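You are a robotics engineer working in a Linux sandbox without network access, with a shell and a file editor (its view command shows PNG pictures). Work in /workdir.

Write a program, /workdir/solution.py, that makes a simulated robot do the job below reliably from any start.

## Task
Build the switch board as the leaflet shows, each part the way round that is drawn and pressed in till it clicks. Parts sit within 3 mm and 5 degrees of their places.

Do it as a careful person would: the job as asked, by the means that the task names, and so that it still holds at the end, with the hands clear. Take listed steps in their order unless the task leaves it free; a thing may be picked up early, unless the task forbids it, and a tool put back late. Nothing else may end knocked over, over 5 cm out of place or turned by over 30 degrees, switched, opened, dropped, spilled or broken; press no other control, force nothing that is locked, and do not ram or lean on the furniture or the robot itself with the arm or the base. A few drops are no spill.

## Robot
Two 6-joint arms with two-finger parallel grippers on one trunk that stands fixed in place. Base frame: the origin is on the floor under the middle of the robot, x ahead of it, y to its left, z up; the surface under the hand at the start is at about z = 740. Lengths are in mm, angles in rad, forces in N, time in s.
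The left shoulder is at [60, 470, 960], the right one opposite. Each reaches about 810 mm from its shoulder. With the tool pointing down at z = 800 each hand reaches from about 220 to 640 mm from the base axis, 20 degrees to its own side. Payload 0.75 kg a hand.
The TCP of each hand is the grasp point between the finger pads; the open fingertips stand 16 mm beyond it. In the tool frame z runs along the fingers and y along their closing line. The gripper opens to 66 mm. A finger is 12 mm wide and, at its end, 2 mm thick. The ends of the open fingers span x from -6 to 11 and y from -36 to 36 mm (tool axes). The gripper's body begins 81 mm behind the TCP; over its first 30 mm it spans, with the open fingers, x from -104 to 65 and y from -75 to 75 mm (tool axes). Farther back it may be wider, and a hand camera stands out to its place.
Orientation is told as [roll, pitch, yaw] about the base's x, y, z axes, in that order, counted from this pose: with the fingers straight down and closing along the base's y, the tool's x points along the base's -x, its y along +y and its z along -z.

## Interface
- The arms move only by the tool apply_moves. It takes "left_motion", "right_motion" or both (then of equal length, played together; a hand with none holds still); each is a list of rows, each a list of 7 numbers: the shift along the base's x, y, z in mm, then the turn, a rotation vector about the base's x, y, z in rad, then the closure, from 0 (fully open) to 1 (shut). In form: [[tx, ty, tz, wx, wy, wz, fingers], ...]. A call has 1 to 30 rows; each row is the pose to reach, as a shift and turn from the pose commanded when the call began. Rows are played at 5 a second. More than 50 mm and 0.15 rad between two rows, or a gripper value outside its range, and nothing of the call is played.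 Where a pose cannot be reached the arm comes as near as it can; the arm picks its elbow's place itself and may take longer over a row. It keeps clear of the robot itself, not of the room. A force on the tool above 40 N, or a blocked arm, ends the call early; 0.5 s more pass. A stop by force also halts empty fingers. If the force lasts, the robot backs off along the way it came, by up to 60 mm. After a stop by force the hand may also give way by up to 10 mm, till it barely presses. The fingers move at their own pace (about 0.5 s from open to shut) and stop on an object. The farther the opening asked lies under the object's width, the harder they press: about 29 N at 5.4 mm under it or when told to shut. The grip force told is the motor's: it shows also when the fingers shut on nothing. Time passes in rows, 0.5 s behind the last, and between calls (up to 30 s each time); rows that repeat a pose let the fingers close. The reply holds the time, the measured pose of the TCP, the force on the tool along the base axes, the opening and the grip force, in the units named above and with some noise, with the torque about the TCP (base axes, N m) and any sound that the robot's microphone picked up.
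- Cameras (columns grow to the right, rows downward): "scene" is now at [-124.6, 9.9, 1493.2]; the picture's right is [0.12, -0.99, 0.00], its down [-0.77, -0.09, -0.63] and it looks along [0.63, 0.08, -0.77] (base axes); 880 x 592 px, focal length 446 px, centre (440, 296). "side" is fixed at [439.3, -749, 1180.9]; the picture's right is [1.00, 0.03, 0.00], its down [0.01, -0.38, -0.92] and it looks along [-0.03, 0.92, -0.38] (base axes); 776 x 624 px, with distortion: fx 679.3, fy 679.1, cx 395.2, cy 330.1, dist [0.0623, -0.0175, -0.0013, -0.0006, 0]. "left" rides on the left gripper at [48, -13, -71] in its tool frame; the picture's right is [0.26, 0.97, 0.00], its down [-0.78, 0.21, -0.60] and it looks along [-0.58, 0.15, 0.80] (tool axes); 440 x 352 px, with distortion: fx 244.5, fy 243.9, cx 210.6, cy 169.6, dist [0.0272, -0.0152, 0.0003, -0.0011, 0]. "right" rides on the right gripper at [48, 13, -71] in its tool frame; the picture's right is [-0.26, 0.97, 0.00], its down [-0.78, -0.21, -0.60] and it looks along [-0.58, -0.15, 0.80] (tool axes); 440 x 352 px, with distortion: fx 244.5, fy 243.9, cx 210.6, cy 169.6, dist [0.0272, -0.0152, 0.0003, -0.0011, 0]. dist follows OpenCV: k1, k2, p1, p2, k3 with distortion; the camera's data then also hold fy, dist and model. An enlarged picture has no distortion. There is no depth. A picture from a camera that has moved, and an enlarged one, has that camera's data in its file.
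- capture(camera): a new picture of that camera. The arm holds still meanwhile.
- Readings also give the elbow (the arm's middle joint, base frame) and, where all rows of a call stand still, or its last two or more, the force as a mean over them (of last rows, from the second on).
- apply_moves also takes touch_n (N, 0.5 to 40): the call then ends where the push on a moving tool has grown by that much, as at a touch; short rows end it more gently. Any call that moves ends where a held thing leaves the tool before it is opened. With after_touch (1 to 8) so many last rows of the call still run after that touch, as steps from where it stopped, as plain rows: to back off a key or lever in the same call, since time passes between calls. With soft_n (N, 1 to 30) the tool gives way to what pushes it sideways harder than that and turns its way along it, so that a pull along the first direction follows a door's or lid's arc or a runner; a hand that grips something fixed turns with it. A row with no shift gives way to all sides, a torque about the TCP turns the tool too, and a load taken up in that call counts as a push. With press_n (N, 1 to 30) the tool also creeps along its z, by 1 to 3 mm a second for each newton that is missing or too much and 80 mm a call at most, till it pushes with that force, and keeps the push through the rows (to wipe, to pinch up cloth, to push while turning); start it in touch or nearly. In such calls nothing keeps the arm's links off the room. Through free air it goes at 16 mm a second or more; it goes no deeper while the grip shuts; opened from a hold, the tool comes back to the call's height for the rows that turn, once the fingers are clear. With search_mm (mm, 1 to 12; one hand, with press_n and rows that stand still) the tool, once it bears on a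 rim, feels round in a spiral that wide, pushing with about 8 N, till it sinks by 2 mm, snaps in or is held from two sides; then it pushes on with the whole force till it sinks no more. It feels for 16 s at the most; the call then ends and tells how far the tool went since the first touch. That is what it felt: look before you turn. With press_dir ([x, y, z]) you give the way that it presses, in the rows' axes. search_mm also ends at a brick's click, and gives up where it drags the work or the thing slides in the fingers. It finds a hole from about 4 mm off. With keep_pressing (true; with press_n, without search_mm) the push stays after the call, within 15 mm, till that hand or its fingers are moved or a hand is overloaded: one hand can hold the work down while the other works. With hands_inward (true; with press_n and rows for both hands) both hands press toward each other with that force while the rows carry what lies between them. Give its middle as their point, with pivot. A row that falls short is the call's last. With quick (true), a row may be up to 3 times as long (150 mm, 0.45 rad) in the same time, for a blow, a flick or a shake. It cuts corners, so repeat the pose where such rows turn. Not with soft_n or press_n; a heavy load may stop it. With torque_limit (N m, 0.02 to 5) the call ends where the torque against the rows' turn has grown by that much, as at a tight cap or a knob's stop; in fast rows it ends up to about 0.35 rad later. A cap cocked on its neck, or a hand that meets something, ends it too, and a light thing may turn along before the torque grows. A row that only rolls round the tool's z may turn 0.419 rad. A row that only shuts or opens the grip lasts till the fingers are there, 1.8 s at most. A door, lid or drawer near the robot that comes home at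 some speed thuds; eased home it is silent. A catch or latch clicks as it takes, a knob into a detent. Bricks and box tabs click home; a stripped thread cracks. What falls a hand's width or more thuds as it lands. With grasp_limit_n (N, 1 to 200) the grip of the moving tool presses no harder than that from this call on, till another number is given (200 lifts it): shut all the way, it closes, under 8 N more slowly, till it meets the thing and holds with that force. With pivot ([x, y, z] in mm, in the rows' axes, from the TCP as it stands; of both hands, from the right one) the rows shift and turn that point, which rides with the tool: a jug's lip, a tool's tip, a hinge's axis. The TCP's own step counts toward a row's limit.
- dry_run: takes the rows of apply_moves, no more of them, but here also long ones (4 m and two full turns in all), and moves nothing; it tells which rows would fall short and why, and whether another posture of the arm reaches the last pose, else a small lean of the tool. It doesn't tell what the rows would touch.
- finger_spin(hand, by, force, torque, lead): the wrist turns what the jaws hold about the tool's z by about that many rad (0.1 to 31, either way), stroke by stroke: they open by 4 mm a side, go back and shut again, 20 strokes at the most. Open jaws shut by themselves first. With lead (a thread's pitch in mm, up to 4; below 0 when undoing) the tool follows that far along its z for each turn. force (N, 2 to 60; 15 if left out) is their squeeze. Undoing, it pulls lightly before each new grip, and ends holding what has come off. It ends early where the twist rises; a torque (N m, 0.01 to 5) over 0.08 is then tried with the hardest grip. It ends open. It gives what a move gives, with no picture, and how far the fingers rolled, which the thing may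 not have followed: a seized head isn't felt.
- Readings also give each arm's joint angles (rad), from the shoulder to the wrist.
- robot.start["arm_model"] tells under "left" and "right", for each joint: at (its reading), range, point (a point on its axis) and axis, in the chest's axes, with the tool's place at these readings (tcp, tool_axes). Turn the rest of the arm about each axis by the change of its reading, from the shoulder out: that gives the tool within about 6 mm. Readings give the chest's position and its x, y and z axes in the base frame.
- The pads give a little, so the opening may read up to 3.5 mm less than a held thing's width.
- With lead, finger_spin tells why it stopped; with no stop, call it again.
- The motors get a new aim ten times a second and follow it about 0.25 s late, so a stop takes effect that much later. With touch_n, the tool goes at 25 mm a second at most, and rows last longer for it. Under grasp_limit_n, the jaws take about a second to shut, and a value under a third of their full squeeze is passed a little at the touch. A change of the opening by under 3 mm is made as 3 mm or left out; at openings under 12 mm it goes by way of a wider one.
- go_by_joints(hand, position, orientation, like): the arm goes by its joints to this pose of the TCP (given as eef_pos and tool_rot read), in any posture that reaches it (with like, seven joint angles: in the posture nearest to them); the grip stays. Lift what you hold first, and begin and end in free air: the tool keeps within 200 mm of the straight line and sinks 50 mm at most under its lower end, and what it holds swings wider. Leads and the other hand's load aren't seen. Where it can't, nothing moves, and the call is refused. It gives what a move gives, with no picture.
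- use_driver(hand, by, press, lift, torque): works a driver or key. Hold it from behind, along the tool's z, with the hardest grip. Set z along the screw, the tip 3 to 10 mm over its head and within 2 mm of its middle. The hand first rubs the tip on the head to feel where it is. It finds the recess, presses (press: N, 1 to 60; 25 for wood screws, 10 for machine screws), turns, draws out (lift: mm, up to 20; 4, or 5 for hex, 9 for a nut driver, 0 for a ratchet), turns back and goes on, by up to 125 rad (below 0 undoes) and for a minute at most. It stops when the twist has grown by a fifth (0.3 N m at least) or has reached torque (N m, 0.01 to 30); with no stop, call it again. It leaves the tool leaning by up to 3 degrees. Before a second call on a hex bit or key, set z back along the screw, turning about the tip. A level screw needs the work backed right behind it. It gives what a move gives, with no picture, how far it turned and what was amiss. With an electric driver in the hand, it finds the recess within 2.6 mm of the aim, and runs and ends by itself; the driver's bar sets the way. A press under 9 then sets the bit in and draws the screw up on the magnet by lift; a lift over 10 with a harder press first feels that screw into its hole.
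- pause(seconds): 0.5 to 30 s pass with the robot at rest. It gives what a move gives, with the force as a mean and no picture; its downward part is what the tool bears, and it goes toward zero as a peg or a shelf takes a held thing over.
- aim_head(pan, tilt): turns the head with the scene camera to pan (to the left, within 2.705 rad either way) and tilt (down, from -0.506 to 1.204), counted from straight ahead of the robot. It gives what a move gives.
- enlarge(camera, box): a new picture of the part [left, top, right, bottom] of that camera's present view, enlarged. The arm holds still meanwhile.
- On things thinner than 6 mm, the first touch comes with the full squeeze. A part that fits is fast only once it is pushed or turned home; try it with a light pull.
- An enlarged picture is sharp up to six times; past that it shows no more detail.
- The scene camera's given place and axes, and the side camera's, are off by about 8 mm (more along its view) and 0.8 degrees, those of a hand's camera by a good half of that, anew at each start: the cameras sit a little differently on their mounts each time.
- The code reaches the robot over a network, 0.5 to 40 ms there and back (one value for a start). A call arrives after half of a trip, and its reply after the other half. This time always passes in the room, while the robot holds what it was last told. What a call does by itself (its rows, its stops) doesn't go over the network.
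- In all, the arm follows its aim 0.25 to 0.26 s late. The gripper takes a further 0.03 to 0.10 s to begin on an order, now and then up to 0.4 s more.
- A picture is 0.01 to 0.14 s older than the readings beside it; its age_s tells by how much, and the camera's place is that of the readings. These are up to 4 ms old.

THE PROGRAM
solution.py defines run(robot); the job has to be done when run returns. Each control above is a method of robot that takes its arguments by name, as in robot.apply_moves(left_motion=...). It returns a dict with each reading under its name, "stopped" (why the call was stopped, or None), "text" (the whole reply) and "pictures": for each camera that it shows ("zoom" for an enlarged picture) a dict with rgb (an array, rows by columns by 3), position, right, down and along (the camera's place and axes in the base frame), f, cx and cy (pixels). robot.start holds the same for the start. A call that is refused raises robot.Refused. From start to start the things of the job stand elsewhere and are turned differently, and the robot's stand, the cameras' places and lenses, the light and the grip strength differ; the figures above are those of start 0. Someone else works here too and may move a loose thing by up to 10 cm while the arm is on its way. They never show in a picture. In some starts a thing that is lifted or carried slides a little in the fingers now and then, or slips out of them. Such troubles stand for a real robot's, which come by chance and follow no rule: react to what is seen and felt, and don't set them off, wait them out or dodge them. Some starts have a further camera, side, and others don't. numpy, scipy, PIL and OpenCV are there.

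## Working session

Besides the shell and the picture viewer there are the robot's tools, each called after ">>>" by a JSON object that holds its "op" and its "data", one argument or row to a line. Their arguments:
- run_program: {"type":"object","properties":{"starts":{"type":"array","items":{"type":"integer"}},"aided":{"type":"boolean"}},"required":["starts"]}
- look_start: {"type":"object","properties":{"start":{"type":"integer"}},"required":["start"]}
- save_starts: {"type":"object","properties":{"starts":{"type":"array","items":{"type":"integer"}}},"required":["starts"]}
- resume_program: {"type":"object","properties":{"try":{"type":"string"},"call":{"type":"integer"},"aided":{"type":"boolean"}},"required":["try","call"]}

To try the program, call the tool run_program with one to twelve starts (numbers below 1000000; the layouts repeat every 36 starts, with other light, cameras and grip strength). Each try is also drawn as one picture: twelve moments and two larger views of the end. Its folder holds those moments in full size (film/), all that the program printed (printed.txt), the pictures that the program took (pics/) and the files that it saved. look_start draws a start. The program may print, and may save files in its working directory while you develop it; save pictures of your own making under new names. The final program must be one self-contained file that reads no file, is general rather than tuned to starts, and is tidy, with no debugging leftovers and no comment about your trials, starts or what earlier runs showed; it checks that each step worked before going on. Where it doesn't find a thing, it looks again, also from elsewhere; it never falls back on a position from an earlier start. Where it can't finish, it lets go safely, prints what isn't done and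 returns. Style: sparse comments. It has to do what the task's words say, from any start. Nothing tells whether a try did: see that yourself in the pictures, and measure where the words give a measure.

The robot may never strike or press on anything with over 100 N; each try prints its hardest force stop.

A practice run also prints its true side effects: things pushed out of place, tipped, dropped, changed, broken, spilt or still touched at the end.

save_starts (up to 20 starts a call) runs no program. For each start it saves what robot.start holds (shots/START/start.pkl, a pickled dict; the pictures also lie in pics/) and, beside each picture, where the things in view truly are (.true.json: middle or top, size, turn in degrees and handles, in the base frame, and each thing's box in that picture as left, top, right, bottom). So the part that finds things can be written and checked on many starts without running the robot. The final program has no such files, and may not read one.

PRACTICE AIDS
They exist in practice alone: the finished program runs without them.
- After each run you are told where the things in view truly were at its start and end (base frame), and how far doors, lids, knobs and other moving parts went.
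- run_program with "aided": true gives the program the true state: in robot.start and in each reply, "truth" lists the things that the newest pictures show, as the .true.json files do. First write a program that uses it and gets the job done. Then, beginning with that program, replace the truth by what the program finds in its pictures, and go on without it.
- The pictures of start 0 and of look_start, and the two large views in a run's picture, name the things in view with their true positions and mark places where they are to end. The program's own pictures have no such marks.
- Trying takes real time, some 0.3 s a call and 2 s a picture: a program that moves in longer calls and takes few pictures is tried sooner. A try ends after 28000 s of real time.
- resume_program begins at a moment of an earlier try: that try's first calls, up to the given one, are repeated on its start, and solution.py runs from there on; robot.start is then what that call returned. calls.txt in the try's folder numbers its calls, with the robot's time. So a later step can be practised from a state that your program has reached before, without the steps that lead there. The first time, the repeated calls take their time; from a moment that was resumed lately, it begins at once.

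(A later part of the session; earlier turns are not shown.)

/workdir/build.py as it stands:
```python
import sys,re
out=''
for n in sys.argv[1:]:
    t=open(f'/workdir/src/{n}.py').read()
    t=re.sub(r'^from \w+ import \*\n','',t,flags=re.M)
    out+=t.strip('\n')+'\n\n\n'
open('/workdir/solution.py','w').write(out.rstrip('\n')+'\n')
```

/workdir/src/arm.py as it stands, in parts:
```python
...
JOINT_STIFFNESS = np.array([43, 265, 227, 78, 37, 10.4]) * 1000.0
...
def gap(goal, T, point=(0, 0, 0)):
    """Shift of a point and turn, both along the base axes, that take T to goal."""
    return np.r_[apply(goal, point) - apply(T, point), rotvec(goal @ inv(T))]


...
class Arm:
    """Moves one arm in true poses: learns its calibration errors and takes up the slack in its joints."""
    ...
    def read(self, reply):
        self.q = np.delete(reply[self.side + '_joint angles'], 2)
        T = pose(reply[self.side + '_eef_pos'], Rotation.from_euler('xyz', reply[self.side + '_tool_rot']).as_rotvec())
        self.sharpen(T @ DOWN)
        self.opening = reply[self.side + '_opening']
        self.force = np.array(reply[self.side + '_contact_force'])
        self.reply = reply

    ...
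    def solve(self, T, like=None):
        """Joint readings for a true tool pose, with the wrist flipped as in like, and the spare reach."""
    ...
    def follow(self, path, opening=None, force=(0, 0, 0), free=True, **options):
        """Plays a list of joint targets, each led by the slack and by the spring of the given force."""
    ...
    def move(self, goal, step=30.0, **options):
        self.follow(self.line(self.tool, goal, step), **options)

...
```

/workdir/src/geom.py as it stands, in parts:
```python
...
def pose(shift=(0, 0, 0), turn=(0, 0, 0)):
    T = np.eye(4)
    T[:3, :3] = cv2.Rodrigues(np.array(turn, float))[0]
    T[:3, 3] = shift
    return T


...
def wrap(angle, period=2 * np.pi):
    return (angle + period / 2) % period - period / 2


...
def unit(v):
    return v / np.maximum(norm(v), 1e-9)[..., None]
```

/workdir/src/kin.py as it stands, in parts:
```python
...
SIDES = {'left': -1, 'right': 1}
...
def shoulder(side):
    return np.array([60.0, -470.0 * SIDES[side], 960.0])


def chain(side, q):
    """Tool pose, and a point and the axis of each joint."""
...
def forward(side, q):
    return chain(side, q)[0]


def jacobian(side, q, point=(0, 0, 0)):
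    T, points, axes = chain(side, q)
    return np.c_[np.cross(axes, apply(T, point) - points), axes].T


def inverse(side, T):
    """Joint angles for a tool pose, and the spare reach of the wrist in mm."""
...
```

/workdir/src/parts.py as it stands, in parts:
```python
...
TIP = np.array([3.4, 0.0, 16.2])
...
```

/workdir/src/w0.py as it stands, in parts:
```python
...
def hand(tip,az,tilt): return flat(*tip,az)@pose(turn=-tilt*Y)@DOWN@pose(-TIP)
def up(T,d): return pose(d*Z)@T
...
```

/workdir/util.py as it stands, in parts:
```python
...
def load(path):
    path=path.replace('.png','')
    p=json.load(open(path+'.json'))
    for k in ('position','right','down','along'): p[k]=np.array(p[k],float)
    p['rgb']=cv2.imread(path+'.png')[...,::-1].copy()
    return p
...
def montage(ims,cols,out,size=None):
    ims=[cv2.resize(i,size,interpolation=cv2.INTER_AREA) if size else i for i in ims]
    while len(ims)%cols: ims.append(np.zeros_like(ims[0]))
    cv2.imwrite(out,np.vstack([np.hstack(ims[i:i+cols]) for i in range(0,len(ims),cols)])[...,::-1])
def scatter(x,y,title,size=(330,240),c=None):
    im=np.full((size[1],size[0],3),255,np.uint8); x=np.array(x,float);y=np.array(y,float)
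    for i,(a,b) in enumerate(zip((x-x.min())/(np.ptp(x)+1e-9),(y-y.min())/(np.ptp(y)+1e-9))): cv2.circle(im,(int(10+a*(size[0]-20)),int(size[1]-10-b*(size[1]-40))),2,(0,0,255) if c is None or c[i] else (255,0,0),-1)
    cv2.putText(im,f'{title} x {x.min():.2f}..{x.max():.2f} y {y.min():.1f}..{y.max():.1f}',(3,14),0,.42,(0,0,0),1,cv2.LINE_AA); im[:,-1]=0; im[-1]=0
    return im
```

View /workdir/tmp/a.png

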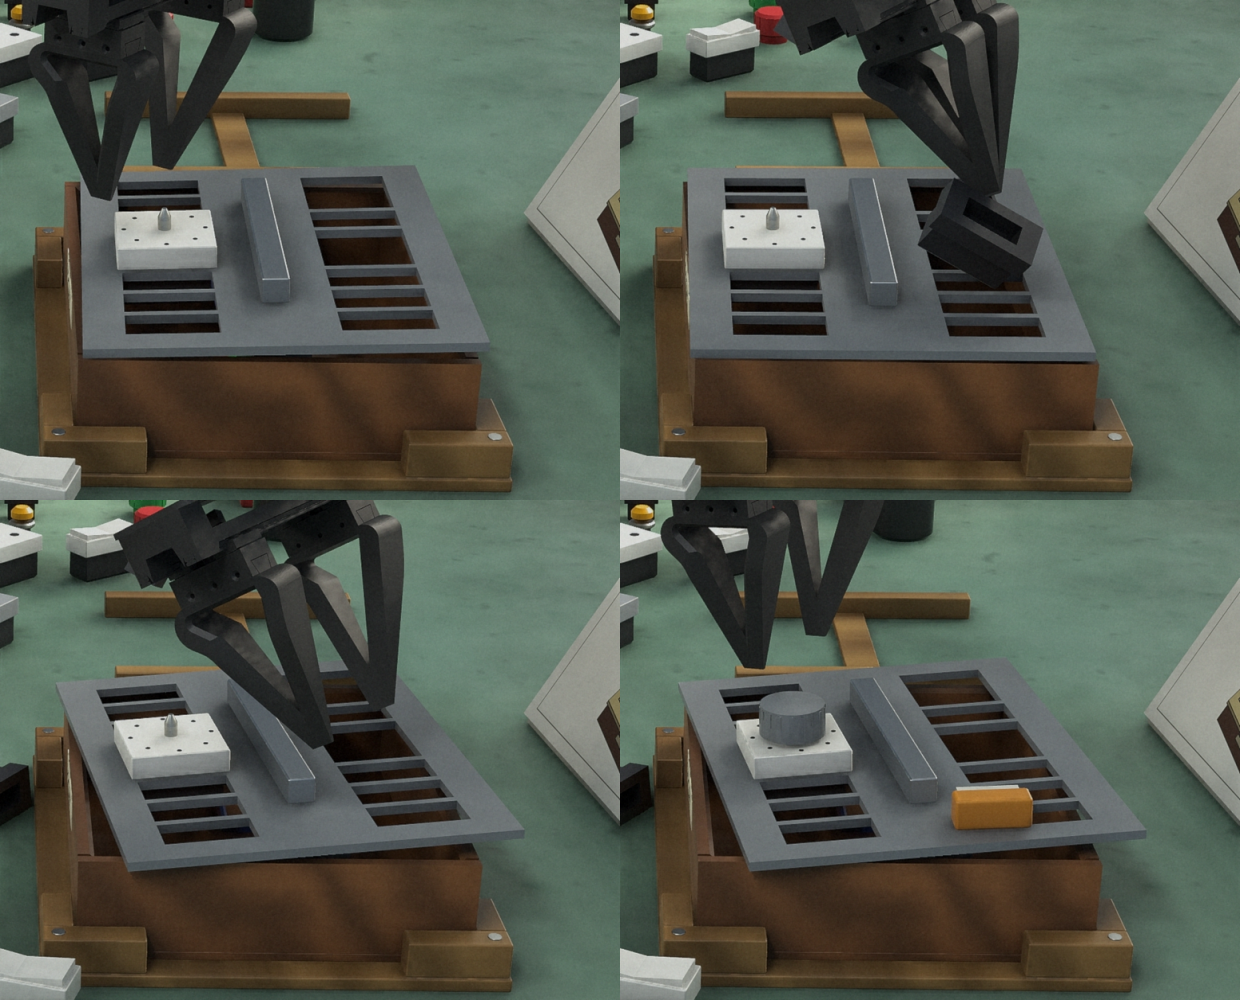

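View /workdir/tmp/b.png

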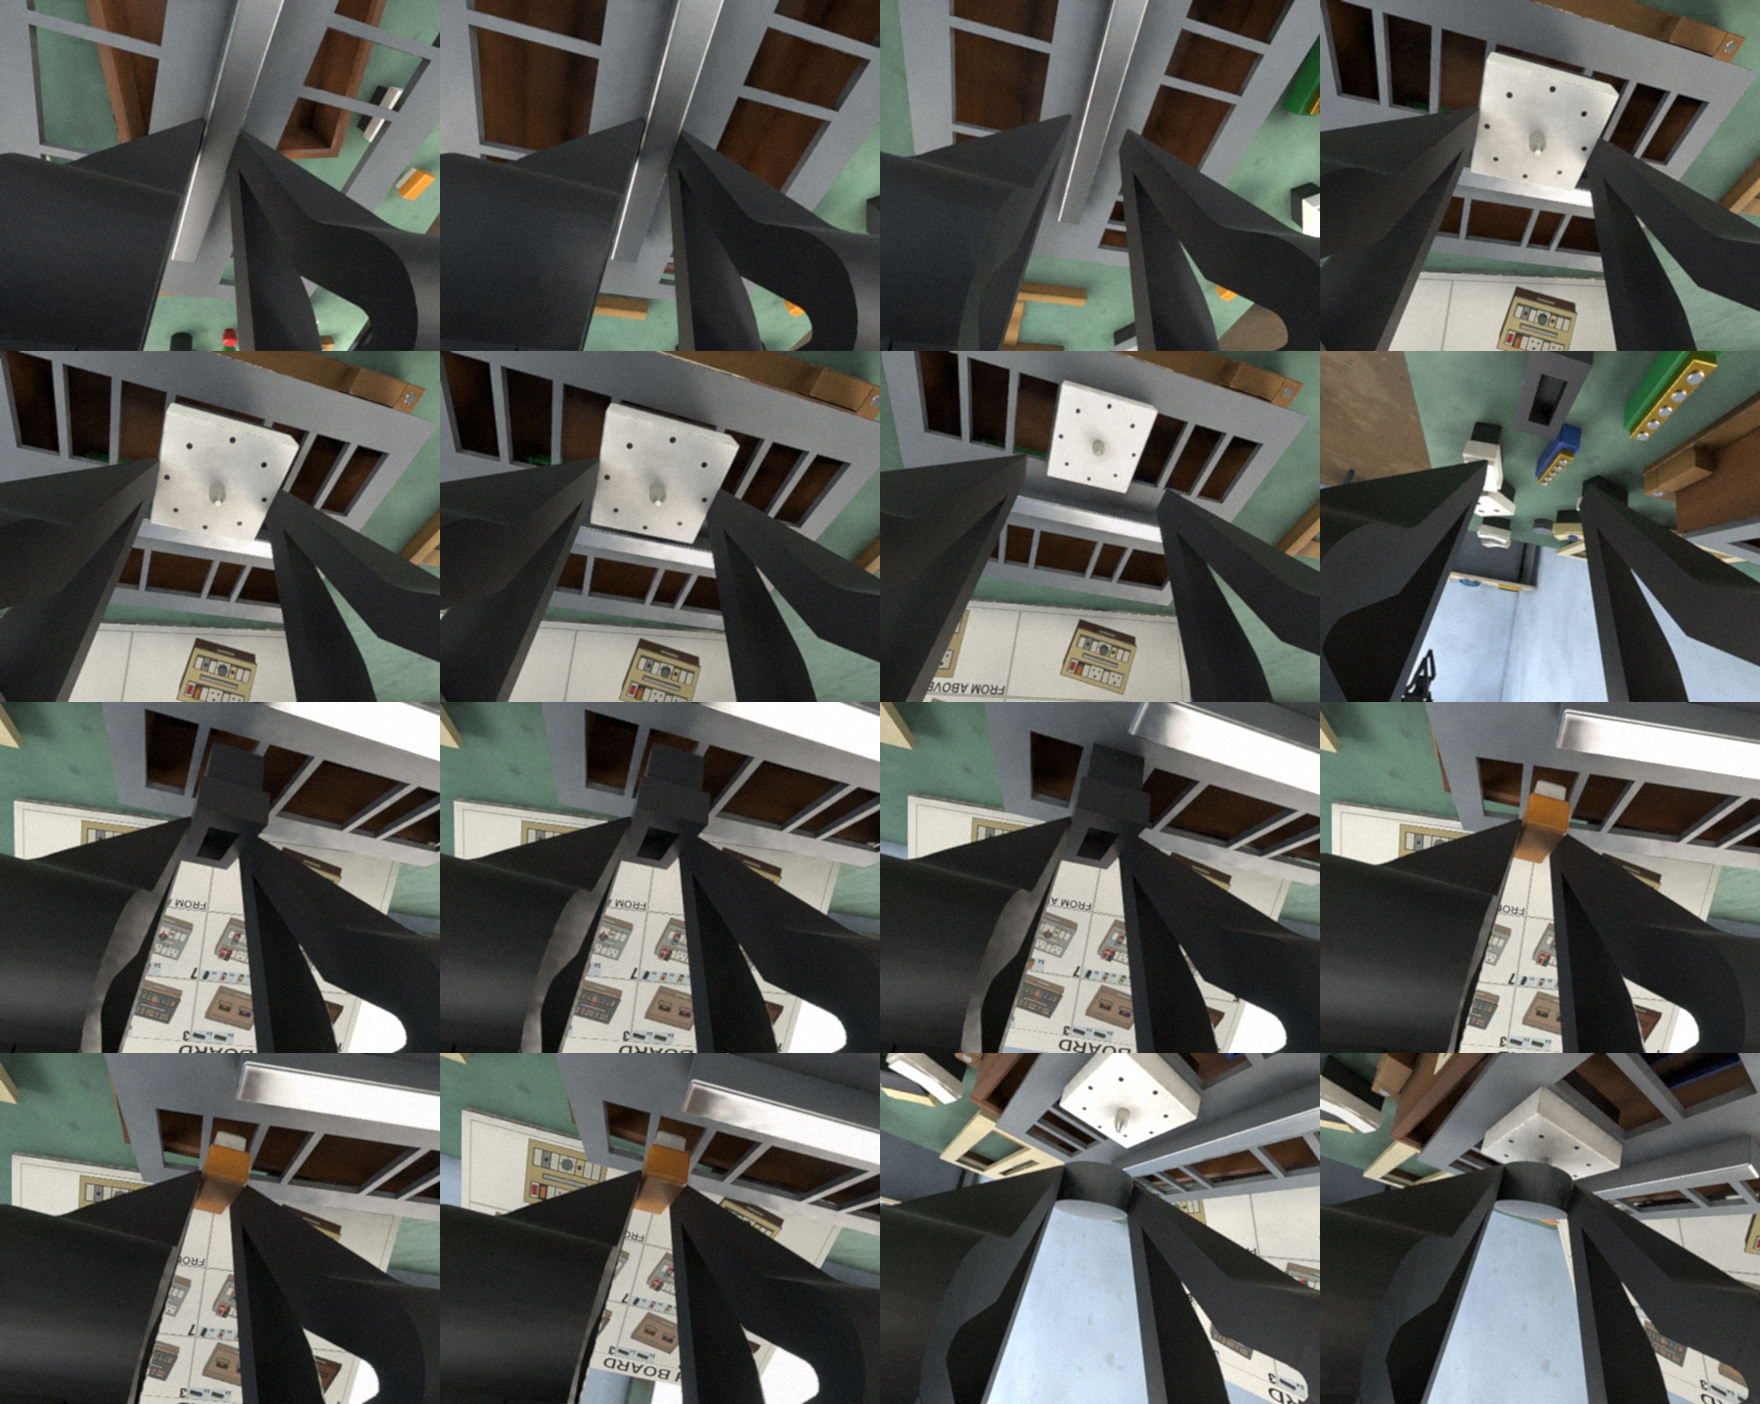

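```bash
cd /workdir && python3 - <<'E'
import pickle,numpy as np
np.set_printoptions(precision=1,suppress=True,linewidth=200)
log=pickle.load(open('runs/010_start0/log.pkl','rb'))
H=[i for i,l in enumerate(log) if 'heard' in l.get('text','')]
print(H)
for h in H:
  for i in range(h-1,h+4):
    l=log[i]
    if 'text' in l: print(i,l['tag'],l['tool'][:3,3],l['force'],l['push'],[x for x in l['text'].split('\n') if 'heard' in x or 'left_op' in x or 'time' in x])
E
sed -n 95,108p runs/010_start0/calls.txt
```

```text
[43, 78, 80]
42 press [552.3 141.2 826.3] [ 16.1 -10.4  21. ] (0, 0, -15) ['time_s: 64.3', 'left_opening: 0.0']
43 press [551.7 141.5 825.7] [ 18.9 -12.   19.1] (0, 0, -18) ['time_s: 65.8', 'left_opening: 0.0', 'heard: snap']
44 press [550.4 141.3 825.3] [ 8. -4.  8.] (0, 0, 0) ['time_s: 67.4', 'left_opening: 0.0']
45 press [546.4 139.4 847.3] [-1.6  1.3 -6.6] (0, 0, 0) ['time_s: 69.2', 'left_opening: 49.7']
77 press [503.  138.3 823.7] [ 1.7 -0.7 14.8] (0, 0, -12) ['time_s: 117.8', 'left_opening: 0.0']
78 press [503.1 138.8 822.7] [10.7 -8.8 17.3] (0, 0, -15) ['time_s: 118.9', 'left_opening: 0.0', 'heard: snap']
79 press [503.  138.6 822.7] [ 8.3 -7.6  4.9] (0, 0, 0) ['time_s: 120.4', 'left_opening: 0.0']
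80 press [502.5 139.8 846.4] [-1.8  0.6 -7. ] (0, 0, 0) ['time_s: 122.1', 'left_opening: 50.2', 'heard: pop']
79 press [503.  138.6 822.7] [ 8.3 -7.6  4.9] (0, 0, 0) ['time_s: 120.4', 'left_opening: 0.0']
80 press [502.5 139.8 846.4] [-1.8  0.6 -7. ] (0, 0, 0) ['time_s: 122.1', 'left_opening: 50.2', 'heard: pop']
82 pick [364.3  87.7 821.7] [ 3.2 -1.2  5.1] (0, 0, 0) ['time_s: 126.6', 'left_opening: 38.2']
95 135.0 s apply_moves
96 136.9 s apply_moves
97 142.1 s apply_moves
98 142.1 s enlarge
99 142.4 s enlarge
100 144.1 s apply_moves
101 145.2 s apply_moves
102 146.3 s apply_moves
103 147.2 s apply_moves
104 148.3 s apply_moves
105 149.4 s apply_moves
106 149.4 s enlarge
107 151.2 s apply_moves
108 152.7 s apply_moves
```

```bash
cd /workdir
cat > an14.py <<'E'
from bundle import *
from w0 import *
log=pickle.load(open('runs/010_start0/log.pkl','rb'))
for i,l in enumerate(log[:102]):
    if 'goal' in l and l['tag'] in('put','pick') and (l['free']):
        s=l['side']; print(i,l['tag'][:2],'d',((l['goal']-l['start'])*1000).round().astype(int),'w',''.join('+' if w>0 else '-' for w in l['way']),'e',((l['q']-l['goal'])*1000).round().astype(int),gap(forward(s,l['q']),forward(s,l['goal']),TIP)[:3])
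E
python3 an14.py
```

```text
10 pi d [ -388   726 -1017    57   399 -1084] w -+++-- e [-1 11 -2 14  6  1] [-2.9 -2.  -5.3]
12 pi d [  2  34   0 -10 -51  -5] w +++--- e [0 2 2 4 0 1] [-1.2 -0.9 -1.6]
13 pi d [  0  11   1  -4 -16  -1] w +++--- e [ 0  0  5  0 -6 -3] [-0.3  0.  -1.6]
14 pi d [  0 -52 -18  -1  70   3] w +---++ e [  0  16 -14  -1  17  -1] [-2.2  0.5 -4.2]
15 pu d [ 401   52 -223   61  -16 2047] w ++++-- e [ -57   97 -348  -47  305 -310] [16.2 40.9 46.1]
18 pu d [  59  -83  368   43 -340  311] w ++++-+ e [ -64   81 -352  -49  347 -356] [14.  47.  56.5]
19 pu d [  64  -80  354   49 -350  355] w +-++-+ e [ -29  -73  -20  -31   96 -144] [ 6.  23.1 47.9]
20 pu d [ 29  73  20  31 -96 144] w ++++-+ e [-11 -17  21 -10  17 -58] [-1.5 10.4  3. ]
21 pu d [ 11  17 -21  10 -17  58] w ++-+-+ e [ -5  -9  15  -2   8 -22] [-1.8  5.1  0.4]
22 pu d [  5   9 -15   2  -8  22] w ++-+-+ e [  1   6 -14  -5  10  -7] [ 0.5 -0.1  0.7]
23 pu d [ -1  -6  14   5 -10   7] w --++-+ e [-3  2 -8 -2  5  0] [1.9 1.6 1.2]
25 pu d [ 3  6  4  4 -4 -1] w ++++-- e [  5  -9  21  -3 -10   2] [-2.9 -1.2 -1.2]
31 pu d [  0 -20 -43  -1  64   6] w +---++ e [  0  26 -55  -3  36   3] [ 1.6 -0.4  1.1]
47 pi d [ -462  -630  1222    -3  -331 -2701] w -++--- e [-12  -6 -64  20 117 -22] [ 4.2 -0.5 15.2]
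49 pi d [  12   86   81  -20 -217   20] w +++--+ e [ -5 -11 -15  15  45 -16] [-0.6 -0.6  6.1]
50 pi d [  5  36  18 -15 -73  16] w +++--+ e [ 0 -5 -4 -1 12 -2] [-0.1  0.1  2. ]
51 pi d [   0 -106  -17    0  123    0] w +---++ e [ 1  7  2  4  9 -1] [-4.  -0.5 -2.2]
52 pu d [  496   712 -1432   -12   684  3347] w +++--+ e [  -3   74 -102   -1   81   -3] [  1.    1.8 -10.9]
55 pu d [  42 -120  239 -108 -223   82] w +-+--+ e [ -1  27 -34   1  29  -9] [ 0.2  0.7 -5.3]
56 pu d [  1 -26  35  -1 -31   9] w +-+--+ e [  0   9 -11  -2  12  -3] [-0.3  0.6 -1.7]
57 pu d [  0  -9  11   2 -12   3] w +-++-+ e [ 1  0  0  3 -3  3] [-0.3 -1.1 -0.2]
58 pu d [-1  0  0 -3  3 -3] w +-+-+- e [ 1 -3  3 -1  4 -2] [-1.4  0.7  0.5]
59 pu d [-1  3 -3  1 -4  2] w ++-+-+ e [ 1  0  1  4 -4  5] [-0.6 -1.4 -0.6]
60 pu d [-1  0 -1 -4  4 -5] w -+--+- e [-4  0  1  2  3 -8] [ 0.4  2.2 -0.6]
62 pu d [ -36   75 -137  109  123  -67] w -+-++- e [-3  0  4  4  3  3] [-0.6  1.7 -0.7]
68 pu d [  0 -23 -41   0  64   0] w ---+++ e [-1  7 -9  1  1  5] [ 1.3 -0.5 -1.3]
82 pi d [   90  -355   946   970  -833 -1623] w ++++-- e [ -9  -7  -9  17  26 -13] [ 1.8 -2.5  7.7]
84 pi d [  13   75   11  105  -65 -120] w ++++-- e [ -3 -10   8   8   8  -7] [-1.2  0.9  3.2]
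85 pi d [  3  30  -9  26 -16 -31] w ++-+-- e [-2  0  6  8  7 -7] [-2.4  1.5 -1.2]
86 pi d [ 2  0 -6 -8 -7  7] w ++---+ e [ 2  1  5  0 -4  2] [-1.6  1.  -1.9]
87 pi d [-2 -1 -5  0  4 -2] w ----+- e [ -7   1   2  -1   4 -11] [ 1.   2.5 -0.9]
88 pi d [ 7 -1 -2  1 -4 11] w +----+ e [ 2  0 -2 -6 -2  7] [-0.1 -0.4 -0.1]
89 pi d [   0  -87    0 -143   43  162] w +---++ e [ 1  5 -6 -5  5 13] [-0.3 -1.1 -0.9]
90 pu d [   13   472 -1078 -1479   435  2542] w +++--+ e [  9  49 -71 -16  55 -20] [ 0.3 -0.6 -7.6]
93 pu d [ -5 -29  77 -10 -79  46] w --+--+ e [  3  20 -29  -8  22  -7] [ 0.9  0.2 -2.7]
94 pu d [ -3 -18  30   7 -24   8] w --++-+ e [ -1  10 -15   0  11   3] [ 0.9  0.7 -1.4]
95 pu d [  1 -10  15   0 -11  -3] w --++-- e [-1  7 -8  0  2  3] [ 1.   0.1 -1.3]
96 pu d [ 1 -7  8  0 -2 -3] w --++-- e [ -1   6  -8   3   6 -11] [ 0.2  0.5 -1.6]
97 pu d [ 1 -6  8 -3 -6 11] w --+--+ e [-1  1 -2 -7 -3  8] [1.9 0.7 0.8]
98 pu d [ 1 -1  2  7  3 -8] w +-+++- e [ 4  1 -2  2 10 -4] [-2.7 -0.9 -0.7]
100 pu d [ -1 -32  71 -25 -61  23] w --+--+ e [-3 -4  5 -3 -7  1] [1.7 1.3 1.3]
```

```bash
cd /workdir && cat > an14.py <<'E'
from bundle import *
from w0 import *
log=pickle.load(open('runs/010_start0/log.pkl','rb'))
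print([x for x in log[15]['text'].split('\n') if not x.startswith(('left_','right','chest','head'))])
import collections
c=collections.Counter()
for r in ('010_start0','010_start36','009_start0','009_start36'):
  for l in pickle.load(open(f'runs/{r}/log.pkl','rb')):
    for x in l.get('text','').split('\n'):
        if x and not x.startswith(('left_','right_','chest','head','time','left joints allow','right joints allow','stops so')): c[x]+=1
for k,v in list(c.items())[:12]: print(v,k)
log=pickle.load(open('runs/007_start0/log.pkl','rb'))
L=[l for l in log if l['side']=='left']; prev=None
for l in L[:40]:
    q=np.delete(l['r']['left_joint angles'],2); c=inverse('left',l['cmd'])[0]
    if prev is not None: print(np.degrees(q).round().astype(int),''.join('+' if w>0 else '-' for w in c-prev),(wrap(q-c)*1000).round().astype(int))
    prev=c
E
python3 an14.py
```

```text
['time_s: 29.3', 'left hand out of reach, approached as far as the arm can: row 14 (row 14: the arm is stretched; short by 22.0 mm and 0.14 rad)', "left joints allow a turn about the tool's z of: [4.712, -1.222]"]
1 left hand out of reach, approached as far as the arm can: row 14 (row 14: the arm is stretched; short by 22.0 mm and 0.14 rad)
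1 left hand out of reach, approached as far as the arm can: row 1 (row 1: the arm is stretched; short by 22.0 mm and 0.052 rad)
3 heard: snap
1 heard: pop
1 left hand out of reach, approached as far as the arm can: row 11 (row 11: the arm can't take that pose from this posture; short by 5.0 mm and 0.035 rad)
1 left hand out of reach, approached as far as the arm can: row 16 (row 16: the arm can't take that pose from this posture; short by 5.0 mm and 0.017 rad)
1 left hand out of reach, approached as far as the arm can: row 1 (row 1: joint 6 at its end (1 is at the shoulder); short by 3.0 mm and 0.052 rad)
1 left hand out of reach, approached as far as the arm can: row 16 (row 16: joint 4 at its end (1 is at the shoulder); short by 3.0 mm and 0.07 rad)
1 left hand out of reach, approached as far as the arm can: row 2 (row 2: the arm can't take that pose from this posture; short by 15.0 mm and 0.035 rad)
1 right hand out of reach, approached as far as the arm can: row 16 (row 16: joint 2 at its end (1 is at the shoulder); short by 4.0 mm and 0.052 rad)
1 right hand out of reach, approached as far as the arm can: row 2 (row 2: the arm is stretched; short by 23.0 mm and 0.017 rad)
1 right hand out of reach, approached as far as the arm can: row 1 (row 1: the arm is stretched; short by 12.0 mm and 0.0 rad)
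[  8  13 111 -18  48 109] ++---+ [ 2 -9 -7 -3 21 -3]
[ 35  12 118 -31  31 139] +-+--+ [ 3  2 -4 -4 23  7]
[ 35  16 105   2  48 102] -+-++- [  7  -9   0 -10  16   7]
[ 49  11 117 -48  45  20] +-+--- [ -8  12 -10  34  11 -39]
[ 50  11 119 -47  46  22] ++++++ [ -7 -18  -4  27   3 -38]
[ 48  10 116 -49  44  19] ------ [ -3  18  -1  34  12 -35]
[ 50  11 118 -47  46  21] ++++++ [ -9 -23  -6  28   7 -41]
[ 48  10 116 -49  44  19] ------ [ -3  14  -1  35  15 -49]
[-15  -6 140  47  37 -21] --++-- [  2  -2  -2 -15  20  20]
[ 39  27  87   0  41 -58] ++--+- [ -6  -6   1  14  27 -11]
[   6   22  104   52   35 -147] --++-- [  1  28 -17 -44  30  46]
[ 6 24 89  1 53 45] -+--++ [ -1 -10  12   6   5  -7]
[ 7 26 90  2 54 47] ++++++ [ -2 -12   3  -2   7  -1]
[ 6 25 88  0 53 45] ------ [ 3 28  8  3 16 -1]
[ 7 26 90  2 54 47] ++++++ [  0 -14   3  -4   0   1]
[ 6 25 87  0 53 45] ------ [ 1 30  2  6 20 -1]
[  8  28  85  -1  68 136] ++-+++ [ 1 -5 -1 -9 17  6]
[ 35   1 129  13  22  72] +-++-- [  2   8  -6 -36  18  41]
[  9  29  80  -4  60 -68] -+--+- [-2 -2 -3 12 26 -9]
[ 36  13 116  18  35  60] +-++-+ [ -1  14  -4 -17  18  11]
[ 37  13 117  19  36  61] ++++++ [  1 -16  -2 -17   7  15]
[ 36  12 115  17  34  58] ------ [ 4 19  7 -5 19 10]
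[ 37  13 117  19  36  62] ++++++ [  4 -16  -3 -23  14  26]
[ 36  11 115  17  34  59] ------ [ 4 16 12 -7 19 14]
[ 35  16 106 -13  53 -75] -+--+- [ -3  -4  -6  13  29 -14]
[  9   2 125  21  43  40] --++-+ [  3  12 -10 -11  21   2]
[ 29  12 109 -11  43   0] ++--+- [ -7 -11   5  22  15 -17]
[ 29   6 126  34  37 -53] --++-- [-2 12 -6 -6 27  8]
[ 29   6 127  35  38 -52] ++++++ [ -8 -16  -5  -4  17   0]
[ 28   4 126  33  36 -54] ------ [-4 12  7  0 31  3]
[ 29   6 127  35  38 -52] ++++++ [-10 -15  -7   0  19  -2]
[ 28   4 125  33  36 -54] ------ [-2 16  0 -4 26  7]
[ 31  31  84 -21  56 136] ++--++ [ 2 -9 13 -3 10 -5]
[ 21   6 121   1  55 -10] --++-- [ -2  12  -5   9  19 -11]
[ 18  34  73  -1  58 140] -+--++ [ 6  1 -3 -9 21  5]
[ -8 -11 143  36  22 -73] --++-- [ -8   4 -12 -16  41   8]
[ -8 -10 144  36  22 -70] ++++++ [ -9 -23 -16 -41  33  35]
[ -9 -12 143  35  21 -73] ------ [ -6   4  -4 -29  47  28]
[ -8 -10 144  37  22 -70] ++++++ [ -9 -24 -13 -34  35  28]
```

```bash
cd /workdir && cat > an14.py <<'E'
from bundle import *
from w0 import *
from util import scatter
D=[]
for run in ('007_start0','007_start36'):
  log=pickle.load(open(f'runs/{run}/log.pkl','rb'))
  for s in SIDES:
    L=[l for l in log if l['side']==s]; a=Arm.__new__(Arm); a.side=s; prev=None
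    for i,l in enumerate(L):
        a.read(l['r']); c=inverse(s,l['cmd'])[0]
        if prev is not None: D.append((s,run,i,a.q,c,c-prev,gap(forward(s,a.q),l['cmd']),l['cmd']))
        prev=c
q=np.array([d[3] for d in D]); e=wrap(q-np.array([d[4] for d in D]))*1000; dq=np.array([d[5] for d in D]); g=np.array([d[6] for d in D]); n=np.array([d[2] for d in D]); left=np.array([d[0]=='left' for d in D])
ims=[scatter(q[:,j],e[:,j],f'e{j} v q{j}',c=dq[:,j]>0) for j in range(6)]
ims+=[scatter(q[:,1]+q[:,2]+q[:,4],e[:,4],'e4 v pitch',c=dq[:,4]>0),scatter(q[:,3],e[:,5],'e5 v q3',c=dq[:,5]>0)]
ims+=[scatter(n,g[:,j]*(1 if j<3 else 1000),f'g{j} v n',c=left) for j in range(6)]
az=np.array([np.cross(d[7][:3,2],-Z) for d in D])
ims+=[scatter(az[:,j],g[:,3+j]*1000,f'rot{j} v sag',c=left) for j in (0,1)]
montage(ims,4,'tmp/a.png')
E
python3 an14.py; cat src/x1.py
```

```text
from kin import *
import pickle
DOWN=pose(turn=np.pi*Y)
def run(robot):
    rng=np.random.default_rng(1); r=robot.start; log=[]
    cmd={s:pose(r[s+'_eef_pos'])@DOWN for s in SIDES}
    def go(s,T,grip=0,hold=2):
        q0=inverse(s,cmd[s])[0]; q1=inverse(s,T)[0]
        n=int(max(norm((T-cmd[s])[:3,3])/30,np.abs(q1-q0).sum()/0.25,norm(rotvec(T@inv(cmd[s])))/0.09))+1
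        while True:
            Ts=[forward(s,q0+(q1-q0)*(i+1)/n) for i in range(n)]
            if all(norm(rotvec(a@inv(b)))<0.14 and norm((a-b)[:3,3])<45 for a,b in zip(Ts,[cmd[s]]+Ts)): break
            n+=2
        Ts+=[Ts[-1]]*hold
        for k in range(0,len(Ts),20):
            rows=[[*(t-cmd[s])[:3,3],*rotvec(t@inv(cmd[s])),grip] for t in Ts[k:k+20]]
            r=robot.apply_moves(**{s+'_motion':rows}); cmd[s]=Ts[k:k+20][-1]
            if r['stopped']: print(r['text'])
        r.pop('truth',None); log.append(dict(side=s,cmd=cmd[s],r=r)); return r
    def pic(s):
        log[-1]['pic']=robot.enlarge(camera=s,box=[0,0,440,352])['pictures']['zoom']
    for s in SIDES: go(s,pose((280,-600*SIDES[s],1050))@DOWN)
    for s,N in (('left',36),('right',24)):
        k=0
        while k<N:
            P=np.array([rng.uniform(330,600),rng.uniform(0,480) if s=='left' else rng.uniform(-220,130),rng.uniform(870,900)])
            d=P-shoulder(s); az=np.arctan2(d[1],d[0])+rng.uniform(-.9,.9); tilt=rng.uniform(0,.9)*(rng.random()<.8)
            T=pose(P,tilt*np.array([np.sin(az),-np.cos(az),0]))@flat(0,0,0,rng.uniform(-2.4,2.4))@DOWN
            q,spare=inverse(s,T)
            if spare<4 or abs(q[5])>2.8 or q[4]<.25: continue
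            k+=1; go(s,T,grip=[0,0,.35,.7][k%4]); pic(s)
            if k%4==0:
                for j in range(4):
                    dq=np.array([.012,.03,.02,.02,.02,.02])*(-1)**j
                    if q[1]+dq[1]>1.22 or q[2]<.3: break
                    go(s,forward(s,q+dq))
                    if j<2: pic(s)
        go(s,pose((280,-600*SIDES[s],1050))@DOWN)
    pickle.dump(log,open('log.pkl','wb'))
```

View /workdir/tmp/a.png

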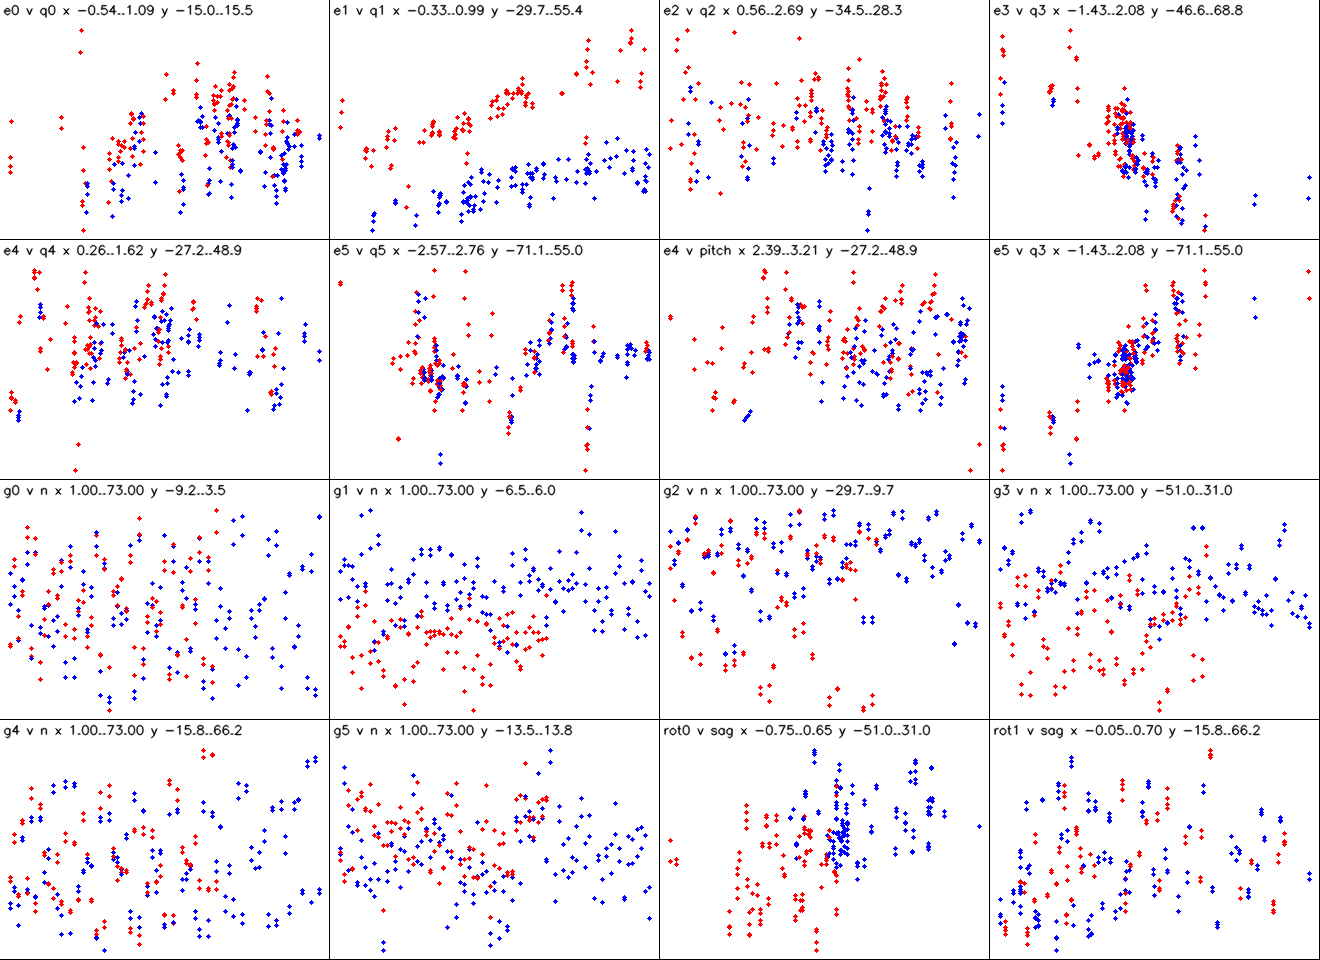

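```bash
cd /workdir && cat > an15.py <<'E'
from bundle import *
from w0 import *
D=[]
def gfeat(s,q):
    T,pts,ax=chain(s,q); F=np.zeros((6,5))
    def tau(c,n): t=np.zeros(6); t[:n]=(np.cross(c-pts[:n],-Z)*ax[:n]).sum(1); return t
    w=pts[3]
    return np.c_[tau(pts[2],2),tau(w,3),tau(w+100*T[:3,2],6)-tau(w,6),tau(w+100*T[:3,0],6)-tau(w,6)]
for ri,run in enumerate(('007_start0','007_start36')):
  log=pickle.load(open(f'runs/{run}/log.pkl','rb'))
  for si,s in enumerate(SIDES):
    L=[l for l in log if l['side']==s]; a=Arm.__new__(Arm); a.side=s; prev=None
    for i,l in enumerate(L):
        a.read(l['r'])
        if prev is not None and a.q[2]>.5: D.append((ri*2+si,s,a.q,l['cmd'],np.clip((a.q-prev)/.004,-1,1),gfeat(s,a.q)))
        prev=a.q
def res(x,full=False):
    r=[]
    for k,s,q,c,w,G in D:
        o=x[k*6:k*6+6]; T=c@pose(turn=o[3:]/1000); T[:3,3]+=o[:3]; tau=G@x[24:28]/1000
        aim=q+(-tau*x[28:34]+w*(x[34:40]+x[40:46]*np.abs(tau)))/1000
        r.append(wrap(aim-inverse(s,T)[0])*1000)
    return np.array(r) if full else np.r_[np.ravel(r)/2,(x[28:34]-1e6/JOINT_STIFFNESS)/(1e6/JOINT_STIFFNESS)*10,x[40:46]*.03]
x0=np.r_[np.zeros(24),1,1,1,0,1e6/JOINT_STIFFNESS,4,10,4,4,6,4,np.zeros(6)]
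so=least_squares(res,x0,loss='soft_l1',max_nfev=8); x=so.x
np.set_printoptions(precision=2)
print(x[:24].reshape(4,6)); print('mass',x[24:28],'\ncompl',x[28:34],1e6/JOINT_STIFFNESS,'\nslack',x[34:40],x[40:46]); r=res(x,1); print(r.std(0),np.median(np.abs(r),0)*1.48)
c=np.array([jacobian(d[1],d[2],TIP)@e/1000 for d,e in zip(D,r)]); print(c.std(0)); print(np.corrcoef(r.T))
E
python3 an15.py
```

```text
[[-0.48 -0.25  8.28  8.34 -5.48  1.2 ]
 [-0.53  0.17  9.24 -7.8  -6.97 -0.61]
 [-0.77  0.14  8.5  10.3  -6.55  0.69]
 [-0.84 -0.08  9.36 -8.23 -4.46 -1.77]]
mass [ 3.27  5.79  3.15 -0.05] 
compl [23.26  6.07  2.58 12.5  26.16 96.15] [23.26  3.77  4.41 12.82 27.03 96.15] 
slack [ 2.59 11.49  5.65  1.06  2.94  1.93] [-0.    1.16  0.12 -0.4  -0.46  0.01]
[2.31 5.95 4.89 5.23 4.17 6.08] [2.14 6.46 3.87 3.38 3.74 4.2 ]
[1.01 1.   2.96 0.   0.01 0.  ]
[[ 1.    0.01  0.03 -0.33 -0.14  0.48]
 [ 0.01  1.   -0.36  0.11  0.26 -0.02]
 [ 0.03 -0.36  1.    0.04 -0.65 -0.02]
 [-0.33  0.11  0.04  1.    0.03 -0.84]
 [-0.14  0.26 -0.65  0.03  1.   -0.05]
 [ 0.48 -0.02 -0.02 -0.84 -0.05  1.  ]]
```

```bash
cd /workdir && python3 - <<'E'
import pickle
F=[pickle.load(open(f'shots/{s}/start.pkl','rb'))['pictures']['scene']['f'] for s in range(4)]
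print(F)
open('src/x5.py','w').write('from w0 import *\nFS='+repr(F)+'''
def run(robot):
    k=int(np.argmin(np.abs(np.array(FS)-robot.start['pictures']['scene']['f']))); s='left'; a=Arm(robot,s); log=[]; rng=np.random.default_rng(0)
    b=Arm(robot,'right'); b.follow([b.solve(hand((300,-560,1000),0,0))[0]])
    T=hand((490,180,870),0,0) if k%2==0 else hand((600,75,870),0,.78)
    a.follow([a.solve(up(T,25))[0]]); a.move(T,step=5)
    print(robot.dry_run(left_motion=[[0,0,0,0,0,0,0]]))
    d=T[:3,3]-shoulder(s); rad=unit(d*[1,1,0]); tan=np.cross(Z,rad); cur=np.zeros(6)
    def go(tag,rows):
        nonlocal cur
        rows=np.array(rows,float); r=robot.apply_moves(left_motion=[[*(x-cur),0] for x in rows]); cur=rows[-1]; a.read(r)
        log.append(dict(tag=tag,cmd=cur.copy(),q=a.q,T=forward(s,a.q),force=a.force,pos=np.array(r['left_eef_pos'])))
    six=lambda v:np.r_[v,0,0,0]
    if k<2:
        for name,ax,st in (('z',-Z,.7),('tan',tan,.35),('rad',rad,.35)):
            for i in [1]*18+[-1]*(22 if name!='z' else 0): go(name,[cur+six(ax*st*i)]*2)
        for i in range(12): go('down',[cur+six(-Z*2*(j+1)/3) for j in (0,1,2,2)])
    else:
        J=jacobian(s,a.q)
        for i in range(16):
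            o=six(np.r_[rng.uniform(-1.5,1.5,2),0])*(i>4)
            go('runup',[o+six(h*Z) for h in (40,40,25,14,7,3,1,0,0)])
        for i in range(16):
            o=six(np.r_[rng.uniform(-1.5,1.5,2),0])*(i>4); dq=J@np.array([.01,-.01,.012,.015,.015,.015])
            go('shake',[o+dq*h for h in (1,1,.5,.2,0,0)])
        for i in range(16):
            o=six(np.r_[rng.uniform(-1.5,1.5,2),0])*(i>4); dq=J@np.array([.007,0,.009,.009,.009,.009])
            go('dither',[o+dq*h for h in (1,-.85,.7,-.55,.4,-.25,0,0)])
    pickle.dump(dict(log=log,rad=rad,tan=tan),open('log.pkl','wb'))
''')
E
python3 build.py geom track parts kin arm w0 x5
```

```text
[445.7, 455.1, 364.1, 344.1]
```

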